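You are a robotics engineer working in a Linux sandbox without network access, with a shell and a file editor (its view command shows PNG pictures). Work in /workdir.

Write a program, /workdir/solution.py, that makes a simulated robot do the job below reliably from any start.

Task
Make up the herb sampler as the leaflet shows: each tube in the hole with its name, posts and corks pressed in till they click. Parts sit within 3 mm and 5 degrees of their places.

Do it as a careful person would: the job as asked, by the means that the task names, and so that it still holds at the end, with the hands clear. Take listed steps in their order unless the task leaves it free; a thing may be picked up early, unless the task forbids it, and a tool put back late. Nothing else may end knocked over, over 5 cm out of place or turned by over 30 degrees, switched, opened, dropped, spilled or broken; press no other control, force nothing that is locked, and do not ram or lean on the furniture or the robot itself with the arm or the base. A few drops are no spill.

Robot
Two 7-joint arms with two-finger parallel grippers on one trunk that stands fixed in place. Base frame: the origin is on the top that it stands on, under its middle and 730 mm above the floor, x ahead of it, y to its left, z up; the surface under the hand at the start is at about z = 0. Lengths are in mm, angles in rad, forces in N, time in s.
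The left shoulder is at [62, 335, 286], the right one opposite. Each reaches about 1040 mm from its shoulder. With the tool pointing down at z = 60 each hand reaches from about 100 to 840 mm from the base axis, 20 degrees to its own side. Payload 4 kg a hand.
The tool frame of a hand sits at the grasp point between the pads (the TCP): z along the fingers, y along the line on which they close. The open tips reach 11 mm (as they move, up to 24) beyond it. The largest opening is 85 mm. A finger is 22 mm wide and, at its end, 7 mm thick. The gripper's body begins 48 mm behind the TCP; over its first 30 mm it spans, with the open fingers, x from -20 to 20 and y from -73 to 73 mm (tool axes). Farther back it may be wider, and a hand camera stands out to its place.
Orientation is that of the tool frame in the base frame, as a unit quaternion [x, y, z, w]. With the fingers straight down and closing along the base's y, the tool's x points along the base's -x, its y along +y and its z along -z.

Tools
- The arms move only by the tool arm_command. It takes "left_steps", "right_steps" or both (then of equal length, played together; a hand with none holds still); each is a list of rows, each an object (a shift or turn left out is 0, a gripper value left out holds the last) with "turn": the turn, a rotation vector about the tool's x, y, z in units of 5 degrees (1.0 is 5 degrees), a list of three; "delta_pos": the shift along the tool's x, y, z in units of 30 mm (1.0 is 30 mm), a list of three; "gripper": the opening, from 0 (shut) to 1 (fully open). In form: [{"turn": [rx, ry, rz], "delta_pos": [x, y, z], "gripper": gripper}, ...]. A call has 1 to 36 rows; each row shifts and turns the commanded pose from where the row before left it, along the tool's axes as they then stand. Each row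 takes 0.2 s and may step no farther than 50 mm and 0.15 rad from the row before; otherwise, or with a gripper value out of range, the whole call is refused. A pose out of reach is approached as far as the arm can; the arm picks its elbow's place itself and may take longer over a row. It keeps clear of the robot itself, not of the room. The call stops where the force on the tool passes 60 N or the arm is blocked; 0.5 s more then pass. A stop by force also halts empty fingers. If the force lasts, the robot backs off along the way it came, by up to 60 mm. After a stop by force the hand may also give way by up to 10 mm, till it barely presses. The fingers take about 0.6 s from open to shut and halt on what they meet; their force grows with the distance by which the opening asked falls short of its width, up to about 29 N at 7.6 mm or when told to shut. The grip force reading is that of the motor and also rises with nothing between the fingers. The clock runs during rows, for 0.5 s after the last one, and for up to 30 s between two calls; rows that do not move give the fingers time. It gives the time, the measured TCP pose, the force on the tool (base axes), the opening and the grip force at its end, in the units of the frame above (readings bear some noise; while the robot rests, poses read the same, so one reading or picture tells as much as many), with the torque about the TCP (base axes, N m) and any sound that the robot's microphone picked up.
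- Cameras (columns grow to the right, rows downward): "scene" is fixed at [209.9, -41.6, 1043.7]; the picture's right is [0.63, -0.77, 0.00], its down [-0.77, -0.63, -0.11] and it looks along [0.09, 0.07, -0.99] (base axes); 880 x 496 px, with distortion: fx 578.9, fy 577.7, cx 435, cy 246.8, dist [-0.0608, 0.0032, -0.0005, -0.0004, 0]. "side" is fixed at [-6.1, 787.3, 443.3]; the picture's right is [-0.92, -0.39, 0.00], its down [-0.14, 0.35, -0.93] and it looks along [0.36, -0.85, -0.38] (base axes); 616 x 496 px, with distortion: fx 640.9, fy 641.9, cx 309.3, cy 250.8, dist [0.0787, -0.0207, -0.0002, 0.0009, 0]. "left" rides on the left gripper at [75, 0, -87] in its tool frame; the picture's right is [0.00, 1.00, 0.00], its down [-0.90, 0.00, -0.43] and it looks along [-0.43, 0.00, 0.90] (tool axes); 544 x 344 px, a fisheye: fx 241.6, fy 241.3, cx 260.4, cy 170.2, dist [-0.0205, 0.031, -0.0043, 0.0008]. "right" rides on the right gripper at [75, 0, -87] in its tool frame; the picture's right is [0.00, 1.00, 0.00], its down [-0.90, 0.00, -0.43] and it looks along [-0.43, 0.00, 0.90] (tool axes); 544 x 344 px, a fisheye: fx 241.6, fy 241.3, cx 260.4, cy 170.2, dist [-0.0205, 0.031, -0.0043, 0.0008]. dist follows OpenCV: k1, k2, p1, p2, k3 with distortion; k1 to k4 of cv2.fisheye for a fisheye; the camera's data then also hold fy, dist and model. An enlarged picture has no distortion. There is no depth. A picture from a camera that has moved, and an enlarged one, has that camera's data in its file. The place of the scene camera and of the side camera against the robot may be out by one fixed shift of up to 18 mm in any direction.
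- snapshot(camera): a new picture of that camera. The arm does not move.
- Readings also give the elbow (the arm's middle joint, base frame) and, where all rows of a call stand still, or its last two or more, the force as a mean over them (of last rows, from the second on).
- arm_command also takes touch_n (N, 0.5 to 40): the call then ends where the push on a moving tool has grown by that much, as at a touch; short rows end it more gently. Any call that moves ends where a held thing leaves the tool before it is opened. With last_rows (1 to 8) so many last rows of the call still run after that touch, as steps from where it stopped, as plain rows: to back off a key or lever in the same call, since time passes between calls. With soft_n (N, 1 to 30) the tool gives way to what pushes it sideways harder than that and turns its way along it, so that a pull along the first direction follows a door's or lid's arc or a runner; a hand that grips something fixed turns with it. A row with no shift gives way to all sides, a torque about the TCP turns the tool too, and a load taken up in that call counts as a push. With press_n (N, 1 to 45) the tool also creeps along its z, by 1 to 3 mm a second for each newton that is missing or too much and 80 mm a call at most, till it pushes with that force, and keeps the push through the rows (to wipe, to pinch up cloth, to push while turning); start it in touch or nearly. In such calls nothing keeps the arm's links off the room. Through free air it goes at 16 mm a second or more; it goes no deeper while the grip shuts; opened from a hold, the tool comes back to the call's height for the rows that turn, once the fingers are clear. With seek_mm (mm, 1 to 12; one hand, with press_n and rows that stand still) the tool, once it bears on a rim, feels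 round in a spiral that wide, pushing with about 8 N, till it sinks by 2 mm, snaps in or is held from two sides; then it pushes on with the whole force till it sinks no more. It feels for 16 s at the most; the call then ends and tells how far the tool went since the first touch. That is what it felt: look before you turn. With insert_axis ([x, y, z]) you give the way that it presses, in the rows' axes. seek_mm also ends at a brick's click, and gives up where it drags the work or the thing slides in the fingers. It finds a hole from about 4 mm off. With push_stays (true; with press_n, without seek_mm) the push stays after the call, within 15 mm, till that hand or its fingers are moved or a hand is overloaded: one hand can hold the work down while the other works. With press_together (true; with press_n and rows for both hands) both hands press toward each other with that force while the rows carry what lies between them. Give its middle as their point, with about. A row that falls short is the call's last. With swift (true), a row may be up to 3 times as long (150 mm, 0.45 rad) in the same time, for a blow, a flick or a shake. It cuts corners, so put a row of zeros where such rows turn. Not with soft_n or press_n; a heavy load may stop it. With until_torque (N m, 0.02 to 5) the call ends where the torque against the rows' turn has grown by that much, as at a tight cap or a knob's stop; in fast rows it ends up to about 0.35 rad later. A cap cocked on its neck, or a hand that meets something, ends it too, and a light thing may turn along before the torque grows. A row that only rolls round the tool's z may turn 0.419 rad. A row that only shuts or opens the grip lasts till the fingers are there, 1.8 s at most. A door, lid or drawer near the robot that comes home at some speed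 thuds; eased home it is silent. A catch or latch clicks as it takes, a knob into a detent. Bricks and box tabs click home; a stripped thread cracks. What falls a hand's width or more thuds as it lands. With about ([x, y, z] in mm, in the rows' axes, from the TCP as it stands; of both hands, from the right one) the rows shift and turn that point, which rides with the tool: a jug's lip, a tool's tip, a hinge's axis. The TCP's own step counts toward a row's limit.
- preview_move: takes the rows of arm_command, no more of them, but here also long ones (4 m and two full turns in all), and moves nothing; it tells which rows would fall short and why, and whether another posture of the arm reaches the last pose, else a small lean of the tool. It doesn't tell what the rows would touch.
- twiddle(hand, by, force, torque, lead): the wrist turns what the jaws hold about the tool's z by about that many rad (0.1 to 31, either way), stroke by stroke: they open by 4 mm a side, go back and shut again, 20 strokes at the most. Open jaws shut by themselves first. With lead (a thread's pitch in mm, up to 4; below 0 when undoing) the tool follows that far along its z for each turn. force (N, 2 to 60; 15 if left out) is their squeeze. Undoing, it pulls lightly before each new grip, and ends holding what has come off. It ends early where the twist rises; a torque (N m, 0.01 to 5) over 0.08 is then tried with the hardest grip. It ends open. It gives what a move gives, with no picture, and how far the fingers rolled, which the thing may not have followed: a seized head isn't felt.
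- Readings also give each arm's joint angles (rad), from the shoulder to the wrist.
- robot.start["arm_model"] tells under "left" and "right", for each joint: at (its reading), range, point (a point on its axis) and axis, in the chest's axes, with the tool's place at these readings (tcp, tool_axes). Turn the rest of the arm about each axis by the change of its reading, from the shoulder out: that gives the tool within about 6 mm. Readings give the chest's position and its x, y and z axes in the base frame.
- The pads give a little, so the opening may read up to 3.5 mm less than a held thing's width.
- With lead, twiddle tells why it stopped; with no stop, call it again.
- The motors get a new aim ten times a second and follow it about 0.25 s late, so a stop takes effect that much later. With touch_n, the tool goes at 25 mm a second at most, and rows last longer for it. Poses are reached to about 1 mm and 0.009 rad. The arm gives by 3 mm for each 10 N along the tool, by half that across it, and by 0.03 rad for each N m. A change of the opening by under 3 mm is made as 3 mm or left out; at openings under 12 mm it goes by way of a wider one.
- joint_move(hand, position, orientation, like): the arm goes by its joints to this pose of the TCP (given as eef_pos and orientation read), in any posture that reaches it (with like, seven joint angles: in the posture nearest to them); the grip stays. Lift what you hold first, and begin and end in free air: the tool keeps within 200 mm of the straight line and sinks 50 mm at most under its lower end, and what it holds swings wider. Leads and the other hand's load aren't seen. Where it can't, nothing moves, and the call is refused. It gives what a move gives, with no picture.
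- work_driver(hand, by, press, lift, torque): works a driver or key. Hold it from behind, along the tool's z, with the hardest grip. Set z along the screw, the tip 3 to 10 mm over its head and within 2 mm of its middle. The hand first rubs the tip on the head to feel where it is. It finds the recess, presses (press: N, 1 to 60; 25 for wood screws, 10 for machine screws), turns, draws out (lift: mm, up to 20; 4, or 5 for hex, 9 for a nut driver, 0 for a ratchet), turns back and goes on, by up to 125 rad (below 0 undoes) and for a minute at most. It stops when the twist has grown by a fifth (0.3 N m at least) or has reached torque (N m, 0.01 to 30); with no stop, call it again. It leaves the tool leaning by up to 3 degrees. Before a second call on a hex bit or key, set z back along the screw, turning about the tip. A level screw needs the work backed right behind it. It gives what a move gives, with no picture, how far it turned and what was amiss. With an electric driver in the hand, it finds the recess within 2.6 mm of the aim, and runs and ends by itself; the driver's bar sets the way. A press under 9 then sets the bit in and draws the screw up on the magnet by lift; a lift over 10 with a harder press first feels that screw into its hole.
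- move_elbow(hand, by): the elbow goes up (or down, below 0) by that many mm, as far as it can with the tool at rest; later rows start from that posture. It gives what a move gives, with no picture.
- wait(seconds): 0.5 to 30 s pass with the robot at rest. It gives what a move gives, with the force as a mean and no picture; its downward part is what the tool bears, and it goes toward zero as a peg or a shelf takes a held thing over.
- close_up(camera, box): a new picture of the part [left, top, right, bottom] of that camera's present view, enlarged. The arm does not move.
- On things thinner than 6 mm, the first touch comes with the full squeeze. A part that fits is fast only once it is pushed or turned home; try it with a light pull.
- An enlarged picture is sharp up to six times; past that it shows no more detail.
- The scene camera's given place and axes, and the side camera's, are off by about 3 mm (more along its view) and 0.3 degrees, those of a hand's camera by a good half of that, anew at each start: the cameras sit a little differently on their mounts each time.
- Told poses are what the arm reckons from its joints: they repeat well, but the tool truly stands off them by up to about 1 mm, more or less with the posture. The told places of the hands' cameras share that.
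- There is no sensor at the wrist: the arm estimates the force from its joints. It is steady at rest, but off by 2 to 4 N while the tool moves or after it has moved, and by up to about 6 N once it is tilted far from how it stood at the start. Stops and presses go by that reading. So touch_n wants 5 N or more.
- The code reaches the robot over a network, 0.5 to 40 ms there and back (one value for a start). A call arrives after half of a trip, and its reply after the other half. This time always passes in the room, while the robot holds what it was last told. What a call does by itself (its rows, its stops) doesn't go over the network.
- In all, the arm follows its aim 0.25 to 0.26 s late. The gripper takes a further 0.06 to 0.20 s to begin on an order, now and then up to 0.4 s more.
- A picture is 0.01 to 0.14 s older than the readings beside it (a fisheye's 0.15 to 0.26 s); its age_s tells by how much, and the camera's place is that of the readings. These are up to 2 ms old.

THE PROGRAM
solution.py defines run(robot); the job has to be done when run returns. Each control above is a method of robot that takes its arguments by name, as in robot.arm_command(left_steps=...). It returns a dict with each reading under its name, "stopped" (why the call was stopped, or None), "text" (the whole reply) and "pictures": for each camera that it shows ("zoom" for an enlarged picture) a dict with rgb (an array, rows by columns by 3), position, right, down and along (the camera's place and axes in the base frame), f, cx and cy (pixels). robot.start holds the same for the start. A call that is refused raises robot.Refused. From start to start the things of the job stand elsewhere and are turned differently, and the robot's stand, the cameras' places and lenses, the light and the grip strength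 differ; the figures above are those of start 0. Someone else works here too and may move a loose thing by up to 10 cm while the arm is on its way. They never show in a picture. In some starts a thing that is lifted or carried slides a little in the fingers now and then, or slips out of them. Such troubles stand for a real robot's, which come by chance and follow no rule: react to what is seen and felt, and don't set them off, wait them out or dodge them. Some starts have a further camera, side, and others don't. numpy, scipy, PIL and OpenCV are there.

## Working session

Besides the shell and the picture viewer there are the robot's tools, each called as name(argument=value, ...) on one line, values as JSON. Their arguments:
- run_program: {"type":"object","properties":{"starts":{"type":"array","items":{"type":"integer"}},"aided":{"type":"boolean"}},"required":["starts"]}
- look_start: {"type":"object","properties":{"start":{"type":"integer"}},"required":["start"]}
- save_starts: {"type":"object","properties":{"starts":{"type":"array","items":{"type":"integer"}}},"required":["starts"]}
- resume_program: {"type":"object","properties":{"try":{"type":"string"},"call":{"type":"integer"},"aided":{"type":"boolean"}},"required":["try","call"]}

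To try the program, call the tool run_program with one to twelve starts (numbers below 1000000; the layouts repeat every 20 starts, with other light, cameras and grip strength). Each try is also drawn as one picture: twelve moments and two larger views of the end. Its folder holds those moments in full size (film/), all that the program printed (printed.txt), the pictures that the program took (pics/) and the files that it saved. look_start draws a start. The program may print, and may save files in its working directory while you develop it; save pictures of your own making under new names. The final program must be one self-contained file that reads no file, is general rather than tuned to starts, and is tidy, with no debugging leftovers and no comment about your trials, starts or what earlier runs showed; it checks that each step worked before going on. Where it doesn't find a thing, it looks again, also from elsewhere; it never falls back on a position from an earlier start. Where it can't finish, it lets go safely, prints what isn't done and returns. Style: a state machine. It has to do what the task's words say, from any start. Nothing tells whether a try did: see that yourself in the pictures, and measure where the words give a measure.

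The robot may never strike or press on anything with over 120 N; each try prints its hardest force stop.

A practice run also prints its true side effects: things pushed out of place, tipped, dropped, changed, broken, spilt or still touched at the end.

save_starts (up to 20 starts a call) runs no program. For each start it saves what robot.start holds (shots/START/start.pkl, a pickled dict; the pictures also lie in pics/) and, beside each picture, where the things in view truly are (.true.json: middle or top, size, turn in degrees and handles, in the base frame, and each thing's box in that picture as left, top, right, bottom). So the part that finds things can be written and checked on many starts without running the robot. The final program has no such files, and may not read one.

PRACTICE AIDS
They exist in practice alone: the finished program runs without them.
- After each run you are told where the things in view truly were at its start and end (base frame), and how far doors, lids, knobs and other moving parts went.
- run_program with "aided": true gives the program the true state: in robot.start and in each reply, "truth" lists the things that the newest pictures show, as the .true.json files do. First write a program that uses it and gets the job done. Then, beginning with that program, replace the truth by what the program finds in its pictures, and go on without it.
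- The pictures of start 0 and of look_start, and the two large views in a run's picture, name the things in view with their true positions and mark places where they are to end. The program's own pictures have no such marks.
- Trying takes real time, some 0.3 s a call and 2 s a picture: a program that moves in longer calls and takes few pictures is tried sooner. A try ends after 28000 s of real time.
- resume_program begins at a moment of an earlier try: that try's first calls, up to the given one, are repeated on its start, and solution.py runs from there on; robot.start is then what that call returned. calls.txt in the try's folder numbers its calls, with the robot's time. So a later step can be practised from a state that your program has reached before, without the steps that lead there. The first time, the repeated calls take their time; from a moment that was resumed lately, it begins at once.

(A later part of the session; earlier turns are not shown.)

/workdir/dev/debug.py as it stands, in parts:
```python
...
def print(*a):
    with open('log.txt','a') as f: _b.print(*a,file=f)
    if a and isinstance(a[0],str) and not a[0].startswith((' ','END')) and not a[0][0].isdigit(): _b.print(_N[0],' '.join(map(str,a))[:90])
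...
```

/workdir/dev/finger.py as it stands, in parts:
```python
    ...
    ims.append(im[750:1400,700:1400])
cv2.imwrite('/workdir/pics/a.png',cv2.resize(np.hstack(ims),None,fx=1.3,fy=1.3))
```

run_program(starts=[1200,1201,1202,1203,1204,1205,1206,1207,1208,1209])

```text
start 1200: the program ran to its end; ended at 836 s after 729 calls; force stops 0; side effects: none; picture: runs/070_start1200/film.png
truly, at the start (base frame, mm): rack rail middle [408.0, 72.0, 16.0], turned -101.0 degrees; mint tube middle [330.0, 240.0, 68.0], turned -120.0 degrees; camomile tube middle [260.0, 360.0, 68.0], turned -105.0 degrees; hibiscus tube middle [330.0, 300.0, 68.0], turned -90.0 degrees; lavender tube middle [260.0, 300.0, 68.0], turned -75.0 degrees; marigold tube middle [260.0, 240.0, 68.0], turned -60.0 degrees; rack post middle [371.0, -151.0, 19.0], turned -162.0 degrees; rack post middle [250.0, -142.0, 19.0], turned 113.0 degrees; cork stopper middle [404.0, -318.0, 23.0], turned -164.0 degrees; cork stopper middle [354.0, -204.0, 23.0], turned 152.0 degrees; cork stopper middle [374.0, -267.0, 23.0], turned -65.0 degrees; cork stopper middle [326.0, -136.0, 23.0], turned -109.0 degrees; cork stopper middle [519.0, -254.0, 14.0], turned 124.0 degrees; herb sampler leaflet middle [588.0, 105.0, 133.0], turned -96.0 degrees; sampler board middle [330.0, 40.0, 19.0], turned -90.0 degrees; rack base middle [270.0, 40.0, 21.0], turned -90.0 degrees
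truly, at the end (base frame, mm): rack rail middle [271.0, 41.0, 86.0], turned -90.0 degrees; mint tube middle [271.0, 125.0, 78.0], turned -150.0 degrees; camomile tube middle [271.0, 83.0, 78.0], turned 149.0 degrees; hibiscus tube middle [271.0, 41.0, 78.0], turned -135.0 degrees; lavender tube middle [270.0, -1.0, 78.0], turned -147.0 degrees; marigold tube middle [269.0, -43.0, 78.0], turned 14.0 degrees; rack post middle [270.0, -77.0, 56.0], turned -19.0 degrees; rack post middle [271.0, 159.0, 56.0], turned -48.0 degrees; cork stopper middle [271.0, 83.0, 136.0], turned 150.0 degrees; cork stopper middle [271.0, 41.0, 136.0], turned 62.0 degrees; cork stopper middle [270.0, -1.0, 136.0], turned -127.0 degrees; cork stopper middle [269.0, -43.0, 136.0], turned -65.0 degrees; cork stopper middle [271.0, 125.0, 136.0], turned 156.0 degrees

start 1201: the program ran to its end; ended at 753 s after 663 calls; force stops 0; side effects: none; picture: runs/070_start1201/film.png
truly, at the start (base frame, mm): rack rail middle [390.0, -10.0, 16.0], turned -90.0 degrees; mint tube middle [330.0, 190.0, 68.0], turned -120.0 degrees; camomile tube middle [260.0, 310.0, 68.0], turned -105.0 degrees; hibiscus tube middle [330.0, 250.0, 68.0], turned -90.0 degrees; lavender tube middle [260.0, 250.0, 68.0], turned -75.0 degrees; marigold tube middle [260.0, 190.0, 68.0], turned -60.0 degrees; rack post middle [438.0, -151.0, 19.0], turned 106.0 degrees; rack post middle [315.0, -296.0, 19.0], turned 116.0 degrees; cork stopper middle [370.0, -237.0, 23.0], turned 92.0 degrees; cork stopper middle [362.0, -328.0, 23.0], turned -114.0 degrees; cork stopper middle [433.0, -286.0, 23.0], turned 21.0 degrees; cork stopper middle [320.0, -210.0, 23.0], turned -90.0 degrees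; cork stopper middle [461.0, -345.0, 13.0], turned 89.0 degrees; sampler board middle [330.0, -10.0, 19.0], turned -90.0 degrees; rack base middle [270.0, -10.0, 21.0], turned -90.0 degrees; herb sampler leaflet middle [615.0, 34.0, 133.0], turned -92.0 degrees
truly, at the end (base frame, mm): rack rail middle [270.0, -10.0, 86.0], turned -90.0 degrees; mint tube middle [270.0, 73.0, 78.0], turned -150.0 degrees; camomile tube middle [270.0, 32.0, 78.0], turned 165.0 degrees; hibiscus tube middle [269.0, -11.0, 78.0], turned -60.0 degrees; lavender tube middle [270.0, -53.0, 78.0], turned 15.0 degrees; marigold tube middle [270.0, -95.0, 78.0], turned 26.0 degrees; rack post middle [270.0, 107.0, 56.0], turned -33.0 degrees; rack post middle [270.0, -129.0, 56.0], turned 56.0 degrees; cork stopper middle [270.0, 32.0, 136.0], turned 17.0 degrees; cork stopper middle [270.0, -53.0, 136.0], turned -69.0 degrees; cork stopper middle [270.0, -95.0, 136.0], turned 112.0 degrees; cork stopper middle [270.0, 73.0, 136.0], turned 146.0 degrees; cork stopper middle [269.0, -11.0, 136.0], turned 119.0 degrees
grasp: the fingers did not get hold of the cork

start 1202: the program ran to its end; ended at 971 s after 823 calls; force stops 0; side effects: none; picture: runs/070_start1202/film.png
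truly, at the start (base frame, mm): rack rail middle [390.0, 40.0, 16.0], turned -90.0 degrees; mint tube middle [330.0, 240.0, 68.0], turned -120.0 degrees; camomile tube middle [260.0, 360.0, 68.0], turned -105.0 degrees; hibiscus tube middle [330.0, 300.0, 68.0], turned -90.0 degrees; lavender tube middle [260.0, 300.0, 68.0], turned -75.0 degrees; marigold tube middle [260.0, 240.0, 68.0], turned -60.0 degrees; rack post middle [448.0, 1.0, 19.0], turned -144.0 degrees; rack post middle [329.0, -256.0, 19.0], turned 90.0 degrees; cork stopper middle [379.0, -277.0, 23.0], turned 83.0 degrees; cork stopper middle [249.0, -148.0, 23.0], turned -149.0 degrees; cork stopper middle [507.0, -260.0, 13.0], turned 101.0 degrees; cork stopper middle [333.0, -24.0, 23.0], turned -85.0 degrees; cork stopper middle [348.0, -373.0, 13.0], turned -89.0 degrees; herb sampler leaflet middle [622.0, 66.0, 133.0], turned -88.0 degrees; sampler board middle [330.0, 40.0, 19.0], turned -90.0 degrees; rack base middle [270.0, 40.0, 21.0], turned -90.0 degrees
truly, at the end (base frame, mm): rack rail middle [270.0, 39.0, 86.0], turned -90.0 degrees; mint tube middle [269.0, 124.0, 78.0], turned -135.0 degrees; camomile tube middle [270.0, 81.0, 78.0], turned 150.0 degrees; hibiscus tube middle [270.0, 39.0, 78.0], turned -134.0 degrees; lavender tube middle [270.0, -3.0, 78.0], turned -150.0 degrees; marigold tube middle [270.0, -44.0, 78.0], turned -30.0 degrees; rack post middle [270.0, -79.0, 56.0], turned 109.0 degrees; rack post middle [269.0, 157.0, 56.0], turned -94.0 degrees; cork stopper middle [270.0, -44.0, 136.0], turned 129.0 degrees; cork stopper middle [270.0, -3.0, 136.0], turned -133.0 degrees; cork stopper middle [270.0, 81.0, 136.0], turned -73.0 degrees; cork stopper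 middle [270.0, 39.0, 136.0], turned -160.0 degrees; cork stopper middle [269.0, 124.0, 136.0], turned 18.0 degrees

start 1203: the program ran to its end; ended at 737 s after 671 calls; force stops 0; side effects: none; picture: runs/070_start1203/film.png
truly, at the start (base frame, mm): rack rail middle [434.0, 176.0, 16.0], turned -93.0 degrees; mint tube middle [330.0, 290.0, 68.0], turned -120.0 degrees; camomile tube middle [260.0, 410.0, 68.0], turned -105.0 degrees; hibiscus tube middle [330.0, 350.0, 68.0], turned -90.0 degrees; lavender tube middle [260.0, 350.0, 68.0], turned -75.0 degrees; marigold tube middle [260.0, 290.0, 68.0], turned -60.0 degrees; rack post middle [347.0, -64.0, 19.0], turned -127.0 degrees; rack post middle [396.0, -227.0, 19.0], turned -173.0 degrees; cork stopper middle [271.0, -76.0, 23.0], turned 16.0 degrees; cork stopper middle [322.0, -203.0, 23.0], turned -142.0 degrees; cork stopper middle [373.0, -136.0, 23.0], turned 45.0 degrees; cork stopper middle [468.0, 5.0, 14.0], turned 88.0 degrees; cork stopper middle [439.0, -250.0, 23.0], turned 73.0 degrees; herb sampler leaflet middle [608.0, 164.0, 133.0], turned -84.0 degrees; sampler board middle [330.0, 90.0, 19.0], turned -90.0 degrees; rack base middle [270.0, 90.0, 21.0], turned -90.0 degrees
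truly, at the end (base frame, mm): rack rail middle [271.0, 89.0, 86.0], turned -90.0 degrees; mint tube middle [272.0, 173.0, 78.0], turned -135.0 degrees; camomile tube middle [271.0, 131.0, 78.0], turned 149.0 degrees; hibiscus tube middle [270.0, 89.0, 78.0], turned -135.0 degrees; lavender tube middle [271.0, 47.0, 78.0], turned -166.0 degrees; marigold tube middle [270.0, 5.0, 78.0], turned -45.0 degrees; rack post middle [270.0, -29.0, 56.0], turned -32.0 degrees; rack post middle [271.0, 207.0, 56.0], turned -30.0 degrees; cork stopper middle [271.0, 131.0, 136.0], turned -15.0 degrees; cork stopper middle [271.0, 47.0, 136.0], turned 143.0 degrees; cork stopper middle [271.0, 89.0, 136.0], turned -106.0 degrees; cork stopper middle [272.0, 173.0, 136.0], turned 0.0 degrees; cork stopper middle [270.0, 5.0, 136.0], turned 14.0 degrees; herb sampler leaflet middle [608.0, 164.0, 133.0], turned -84.0 degrees

start 1204: the program ran to its end; ended at 685 s after 617 calls; force stops 0; side effects: none; picture: runs/070_start1204/film.png
truly, at the start (base frame, mm): rack rail middle [390.0, 40.0, 16.0], turned -90.0 degrees; mint tube middle [330.0, 240.0, 68.0], turned -120.0 degrees; camomile tube middle [260.0, 360.0, 68.0], turned -105.0 degrees; hibiscus tube middle [330.0, 300.0, 68.0], turned -90.0 degrees; lavender tube middle [260.0, 300.0, 68.0], turned -75.0 degrees; marigold tube middle [260.0, 240.0, 68.0], turned -60.0 degrees; rack post middle [338.0, -87.0, 19.0], turned -180.0 degrees; rack post middle [377.0, -265.0, 19.0], turned 148.0 degrees; cork stopper middle [282.0, -203.0, 23.0], turned -55.0 degrees; cork stopper middle [340.0, -309.0, 23.0], turned -159.0 degrees; cork stopper middle [396.0, -310.0, 23.0], turned 137.0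 degrees; cork stopper middle [335.0, 81.0, 23.0], turned 36.0 degrees; cork stopper middle [377.0, -189.0, 23.0], turned 161.0 degrees; herb sampler leaflet middle [609.0, 106.0, 133.0], turned -85.0 degrees; sampler board middle [330.0, 40.0, 19.0], turned -90.0 degrees; rack base middle [270.0, 40.0, 21.0], turned -90.0 degrees
truly, at the end (base frame, mm): rack rail middle [271.0, 41.0, 86.0], turned -90.0 degrees; mint tube middle [271.0, 125.0, 78.0], turned -150.0 degrees; camomile tube middle [270.0, 83.0, 78.0], turned 151.0 degrees; hibiscus tube middle [270.0, 41.0, 78.0], turned -135.0 degrees; lavender tube middle [271.0, -1.0, 78.0], turned -148.0 degrees; marigold tube middle [270.0, -43.0, 78.0], turned 16.0 degrees; rack post middle [270.0, -77.0, 56.0], turned 85.0 degrees; rack post middle [270.0, 159.0, 56.0], turned -72.0 degrees; cork stopper middle [271.0, -1.0, 136.0], turned -160.0 degrees; cork stopper middle [270.0, 41.0, 136.0], turned 126.0 degrees; cork stopper middle [270.0, -43.0, 136.0], turned -163.0 degrees; cork stopper middle [270.0, 83.0, 136.0], turned -7.0 degrees; cork stopper middle [271.0, 125.0, 136.0], turned -4.0 degrees

start 1205: the program ran to its end; ended at 797 s after 693 calls; force stops 0; side effects: none; picture: runs/070_start1205/film.png
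truly, at the start (base frame, mm): rack rail middle [402.0, 79.0, 16.0], turned -83.0 degrees; mint tube middle [330.0, 240.0, 68.0], turned -120.0 degrees; camomile tube middle [260.0, 360.0, 68.0], turned -105.0 degrees; hibiscus tube middle [330.0, 300.0, 68.0], turned -90.0 degrees; lavender tube middle [260.0, 300.0, 68.0], turned -75.0 degrees; marigold tube middle [260.0, 240.0, 68.0], turned -60.0 degrees; rack post middle [499.0, -194.0, 9.0], turned -50.0 degrees; rack post middle [391.0, -193.0, 19.0], turned 91.0 degrees; cork stopper middle [335.0, -343.0, 14.0], turned 160.0 degrees; cork stopper middle [255.0, -220.0, 23.0], turned -90.0 degrees; cork stopper middle [444.0, -210.0, 23.0], turned 65.0 degrees; cork stopper middle [333.0, -148.0, 23.0], turned -143.0 degrees; cork stopper middle [327.0, -261.0, 23.0], turned 46.0 degrees; herb sampler leaflet middle [625.0, 45.0, 133.0], turned -91.0 degrees; sampler board middle [330.0, 40.0, 19.0], turned -90.0 degrees; rack base middle [270.0, 40.0, 21.0], turned -90.0 degrees
truly, at the end (base frame, mm): rack rail middle [270.0, 41.0, 86.0], turned -90.0 degrees; mint tube middle [270.0, 125.0, 78.0], turned -152.0 degrees; camomile tube middle [270.0, 84.0, 78.0], turned 150.0 degrees; hibiscus tube middle [271.0, 41.0, 78.0], turned -166.0 degrees; lavender tube middle [269.0, 0.0, 78.0], turned -151.0 degrees; marigold tube middle [270.0, -42.0, 78.0], turned 15.0 degrees; rack post middle [271.0, 159.0, 56.0], turned -88.0 degrees; rack post middle [269.0, -77.0, 56.0], turned 37.0 degrees; cork stopper middle [270.0, 125.0, 136.0], turned 120.0 degrees; cork stopper middle [270.0, 84.0, 136.0], turned 163.0 degrees; cork stopper middle [270.0, -42.0, 136.0], turned 139.0 degrees; cork stopper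 middle [271.0, 41.0, 136.0], turned 128.0 degrees; cork stopper middle [269.0, 0.0, 136.0], turned -44.0 degrees

start 1206: the program ran to its end; ended at 800 s after 721 calls; force stops 0; side effects: none; picture: runs/070_start1206/film.png
truly, at the start (base frame, mm): rack rail middle [417.0, 187.0, 16.0], turned 80.0 degrees; mint tube middle [330.0, 240.0, 68.0], turned -120.0 degrees; camomile tube middle [260.0, 360.0, 68.0], turned -105.0 degrees; hibiscus tube middle [330.0, 300.0, 68.0], turned -90.0 degrees; lavender tube middle [260.0, 300.0, 68.0], turned -75.0 degrees; marigold tube middle [260.0, 240.0, 68.0], turned -60.0 degrees; rack post middle [393.0, -98.0, 19.0], turned -125.0 degrees; rack post middle [272.0, -126.0, 19.0], turned -133.0 degrees; cork stopper middle [408.0, -266.0, 23.0], turned -8.0 degrees; cork stopper middle [393.0, -331.0, 13.0], turned -160.0 degrees; cork stopper middle [286.0, -266.0, 23.0], turned 100.0 degrees; cork stopper middle [436.0, -22.0, 23.0], turned -130.0 degrees; cork stopper middle [280.0, -381.0, 13.0], turned -177.0 degrees; herb sampler leaflet middle [587.0, -30.0, 133.0], turned -90.0 degrees; sampler board middle [330.0, 40.0, 19.0], turned -90.0 degrees; rack base middle [270.0, 40.0, 21.0], turned -90.0 degrees
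truly, at the end (base frame, mm): rack rail middle [271.0, 40.0, 86.0], turned 89.0 degrees; mint tube middle [271.0, 124.0, 78.0], turned -136.0 degrees; camomile tube middle [271.0, 82.0, 78.0], turned 149.0 degrees; hibiscus tube middle [271.0, 41.0, 78.0], turned -121.0 degrees; lavender tube middle [271.0, -2.0, 78.0], turned -150.0 degrees; marigold tube middle [270.0, -43.0, 78.0], turned 14.0 degrees; rack post middle [271.0, 158.0, 56.0], turned 13.0 degrees; rack post middle [269.0, -78.0, 56.0], turned 102.0 degrees; cork stopper middle [271.0, 41.0, 136.0], turned -144.0 degrees; cork stopper middle [270.0, -43.0, 136.0], turned -86.0 degrees; cork stopper middle [271.0, 82.0, 136.0], turned 9.0 degrees; cork stopper middle [271.0, -2.0, 136.0], turned 170.0 degrees; cork stopper middle [271.0, 124.0, 136.0], turned 94.0 degrees

start 1207: the program ran to its end; ended at 924 s after 836 calls; force stops 0; side effects: none; picture: runs/070_start1207/film.png
truly, at the start (base frame, mm): rack rail middle [366.0, -13.0, 16.0], turned 93.0 degrees; mint tube middle [330.0, 240.0, 68.0], turned -120.0 degrees; camomile tube middle [260.0, 360.0, 68.0], turned -105.0 degrees; hibiscus tube middle [330.0, 300.0, 68.0], turned -90.0 degrees; lavender tube middle [260.0, 300.0, 68.0], turned -75.0 degrees; marigold tube middle [260.0, 240.0, 68.0], turned -60.0 degrees; rack post middle [438.0, -42.0, 19.0], turned -137.0 degrees; rack post middle [429.0, -188.0, 19.0], turned 167.0 degrees; cork stopper middle [254.0, -211.0, 23.0], turned 180.0 degrees; cork stopper middle [403.0, -334.0, 13.0], turned 5.0 degrees; cork stopper middle [260.0, -266.0, 23.0], turned 39.0 degrees; cork stopper middle [449.0, 14.0, 23.0], turned -21.0 degrees; cork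 stopper middle [292.0, -314.0, 23.0], turned -85.0 degrees; herb sampler leaflet middle [599.0, -55.0, 133.0], turned -86.0 degrees; sampler board middle [330.0, 40.0, 19.0], turned -90.0 degrees; rack base middle [270.0, 40.0, 21.0], turned -90.0 degrees
truly, at the end (base frame, mm): rack rail middle [270.0, 40.0, 86.0], turned 90.0 degrees; mint tube middle [270.0, 124.0, 78.0], turned -137.0 degrees; camomile tube middle [270.0, 83.0, 78.0], turned 150.0 degrees; hibiscus tube middle [270.0, 41.0, 78.0], turned -120.0 degrees; lavender tube middle [270.0, -2.0, 78.0], turned -150.0 degrees; marigold tube middle [270.0, -43.0, 78.0], turned 13.0 degrees; rack post middle [270.0, 158.0, 56.0], turned -147.0 degrees; rack post middle [270.0, -78.0, 56.0], turned -33.0 degrees; cork stopper middle [270.0, 41.0, 136.0], turned 60.0 degrees; cork stopper middle [270.0, 124.0, 136.0], turned 160.0 degrees; cork stopper middle [270.0, 83.0, 136.0], turned -33.0 degrees; cork stopper middle [270.0, -2.0, 136.0], turned -81.0 degrees; cork stopper middle [270.0, -43.0, 136.0], turned -8.0 degrees
carry: a post slipped out of the fingers
choose: there is no way to grasp a post
choose: there is no way to grasp a post
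choose: there is no way to grasp a post

start 1208: the program ran to its end; ended at 850 s after 714 calls; force stops 0; side effects: none; picture: runs/070_start1208/film.png
truly, at the start (base frame, mm): rack rail middle [340.0, 90.0, 16.0], turned -90.0 degrees; mint tube middle [280.0, 290.0, 68.0], turned -120.0 degrees; camomile tube middle [210.0, 410.0, 68.0], turned -105.0 degrees; hibiscus tube middle [280.0, 350.0, 68.0], turned -90.0 degrees; lavender tube middle [210.0, 350.0, 68.0], turned -75.0 degrees; marigold tube middle [210.0, 290.0, 68.0], turned -60.0 degrees; rack post middle [283.0, 30.0, 19.0], turned 153.0 degrees; rack post middle [259.0, -258.0, 19.0], turned -151.0 degrees; cork stopper middle [228.0, -133.0, 23.0], turned 85.0 degrees; cork stopper middle [376.0, -261.0, 23.0], turned -4.0 degrees; cork stopper middle [343.0, -138.0, 23.0], turned -162.0 degrees; cork stopper middle [461.0, -111.0, 13.0], turned 19.0 degrees; cork stopper middle [310.0, -218.0, 23.0], turned 157.0 degrees; herb sampler leaflet middle [565.0, 19.0, 133.0], turned -86.0 degrees; sampler board middle [280.0, 90.0, 19.0], turned -90.0 degrees; rack base middle [220.0, 90.0, 21.0], turned -90.0 degrees
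truly, at the end (base frame, mm): rack rail middle [221.0, 91.0, 86.0], turned -90.0 degrees; mint tube middle [221.0, 175.0, 78.0], turned -150.0 degrees; camomile tube middle [221.0, 133.0, 78.0], turned 136.0 degrees; hibiscus tube middle [221.0, 91.0, 78.0], turned -149.0 degrees; lavender tube middle [221.0, 50.0, 78.0], turned -165.0 degrees; marigold tube middle [222.0, 7.0, 78.0], turned 45.0 degrees; rack post middle [221.0, -27.0, 56.0], turned -42.0 degrees; rack post middle [221.0, 209.0, 56.0], turned -105.0 degrees; cork stopper middle [221.0, 133.0, 136.0], turned -35.0 degrees; cork stopper middle [221.0, 50.0, 136.0], turned -95.0 degrees; cork stopper middle [222.0, 7.0, 136.0], turned 47.0 degrees; cork stopper middle [221.0, 175.0, 136.0], turned 85.0 degrees; cork stopper middle [221.0, 91.0, 136.0], turned 69.0 degrees

start 1209: the program ran to its end; ended at 654 s after 579 calls; force stops 0; side effects: none; picture: runs/070_start1209/film.png
truly, at the start (base frame, mm): rack rail middle [412.0, 112.0, 16.0], turned -95.0 degrees; mint tube middle [330.0, 140.0, 68.0], turned -120.0 degrees; camomile tube middle [260.0, 260.0, 68.0], turned -105.0 degrees; hibiscus tube middle [330.0, 200.0, 68.0], turned -90.0 degrees; lavender tube middle [260.0, 200.0, 68.0], turned -75.0 degrees; marigold tube middle [260.0, 140.0, 68.0], turned -60.0 degrees; rack post middle [424.0, -125.0, 19.0], turned 140.0 degrees; rack post middle [363.0, -380.0, 19.0], turned 164.0 degrees; cork stopper middle [347.0, -309.0, 23.0], turned -168.0 degrees; cork stopper middle [287.0, -332.0, 23.0], turned -54.0 degrees; cork stopper middle [424.0, -343.0, 23.0], turned 140.0 degrees; cork stopper middle [308.0, -238.0, 23.0], turned -168.0 degrees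; cork stopper middle [335.0, -474.0, 13.0], turned -33.0 degrees; herb sampler leaflet middle [616.0, -82.0, 133.0], turned -93.0 degrees; sampler board middle [330.0, -60.0, 19.0], turned -90.0 degrees; rack base middle [270.0, -60.0, 21.0], turned -90.0 degrees
truly, at the end (base frame, mm): rack rail middle [271.0, -60.0, 86.0], turned 90.0 degrees; mint tube middle [270.0, 24.0, 78.0], turned -135.0 degrees; camomile tube middle [271.0, -17.0, 78.0], turned -15.0 degrees; hibiscus tube middle [271.0, -59.0, 78.0], turned -15.0 degrees; lavender tube middle [271.0, -101.0, 78.0], turned 30.0 degrees; marigold tube middle [271.0, -143.0, 78.0], turned 45.0 degrees; rack post middle [271.0, -178.0, 56.0], turned 44.0 degrees; rack post middle [270.0, 58.0, 56.0], turned -32.0 degrees; cork stopper middle [271.0, -101.0, 136.0], turned -108.0 degrees; cork stopper middle [270.0, 24.0, 136.0], turned -115.0 degrees; cork stopper middle [271.0, -143.0, 136.0], turned -129.0 degrees; cork stopper middle [271.0, -59.0, 136.0], turned -92.0 degrees; cork stopper middle [271.0, -17.0, 136.0], turned 67.0 degrees
```

View /workdir/runs/070_start1207/film.png

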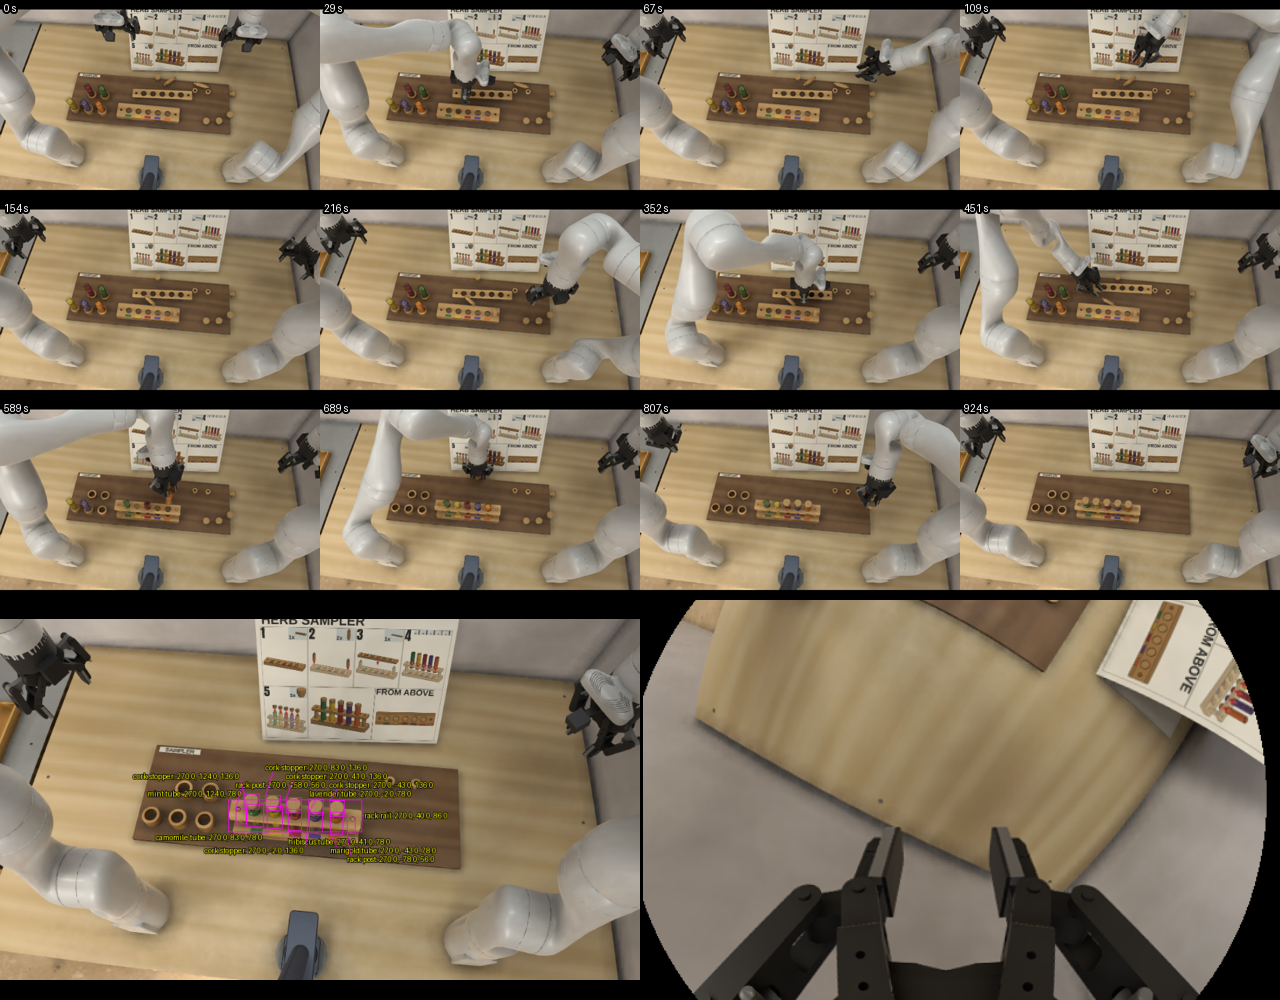

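```bash
cd /workdir; grep -n "snapshot" runs/070_start1207/calls.txt | head -20; ls runs/070_start1207/pics | grep scene
```

```text
9:9 9.3 s snapshot
10:10 11.3 s snapshot
43:43 35.1 s snapshot
65:65 59.5 s snapshot
125:125 132.2 s snapshot
171:171 192.6 s snapshot
243:243 277.9 s snapshot
312:312 357.5 s snapshot
383:383 428.0 s snapshot
000_scene.json
000_scene.png
010_scene.json
010_scene.png
011_scene.json
011_scene.png
144_scene.json
144_scene.png
195_scene.json
195_scene.png
272_scene.json
272_scene.png
345_scene.json
345_scene.png
419_scene.json
419_scene.png
```

```bash
cd /workdir; python3 - <<'EOF'
import cv2,numpy as np
ims=[]
for n in (144,195,272,345,419):
    im=cv2.imread(f'runs/070_start1207/pics/{n}_scene.png'); c=im[160:340,290:620]; c=cv2.resize(c,None,fx=1.9,fy=1.9,interpolation=cv2.INTER_CUBIC); cv2.putText(c,str(n),(4,20),0,.7,(0,255,0),2); ims.append(c)
im=cv2.imread('runs/070_start1207/film/07_451s.png'); print(im.shape); ims.append(cv2.resize(im,ims[0].shape[1::-1]))
cv2.imwrite('pics/a.png',np.vstack([np.hstack(ims[i:i+2]) for i in (0,2,4)]))
EOF
sed -n 380,450p runs/070_start1207/calls.txt | awk '{printf "%s:%s ",$1,$4}'
```

```text
(400, 640, 3)
380:preview_move 381:arm_command 382:arm_command 383:snapshot 384:close_up 385:close_up 386:close_up 387:close_up 388:close_up 389:close_up 390:close_up 391:close_up 392:close_up 393:close_up 394:close_up 395:close_up 396:close_up 397:close_up 398:close_up 399:preview_move 400:arm_command 401:arm_command 402:arm_command 403:wait 404:close_up 405:preview_move 406:arm_command 407:arm_command 408:arm_command 409:arm_command 410:arm_command 411:preview_move 412:arm_command 413:arm_command 414:move_elbow 415:arm_command 416:wait 417:close_up 418:wait 419:close_up 420:arm_command 421:arm_command 422:arm_command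 423:arm_command 424:arm_command 425:arm_command 426:preview_move 427:move_elbow 428:arm_command 429:move_elbow 430:arm_command 431:arm_command 432:arm_command 433:arm_command 434:preview_move 435:arm_command 436:arm_command 437:wait 438:close_up 439:preview_move 440:arm_command 441:move_elbow 442:arm_command 443:wait 444:close_up 445:preview_move 446:move_elbow 447:arm_command 448:arm_command 449:arm_command 450:arm_command 
```

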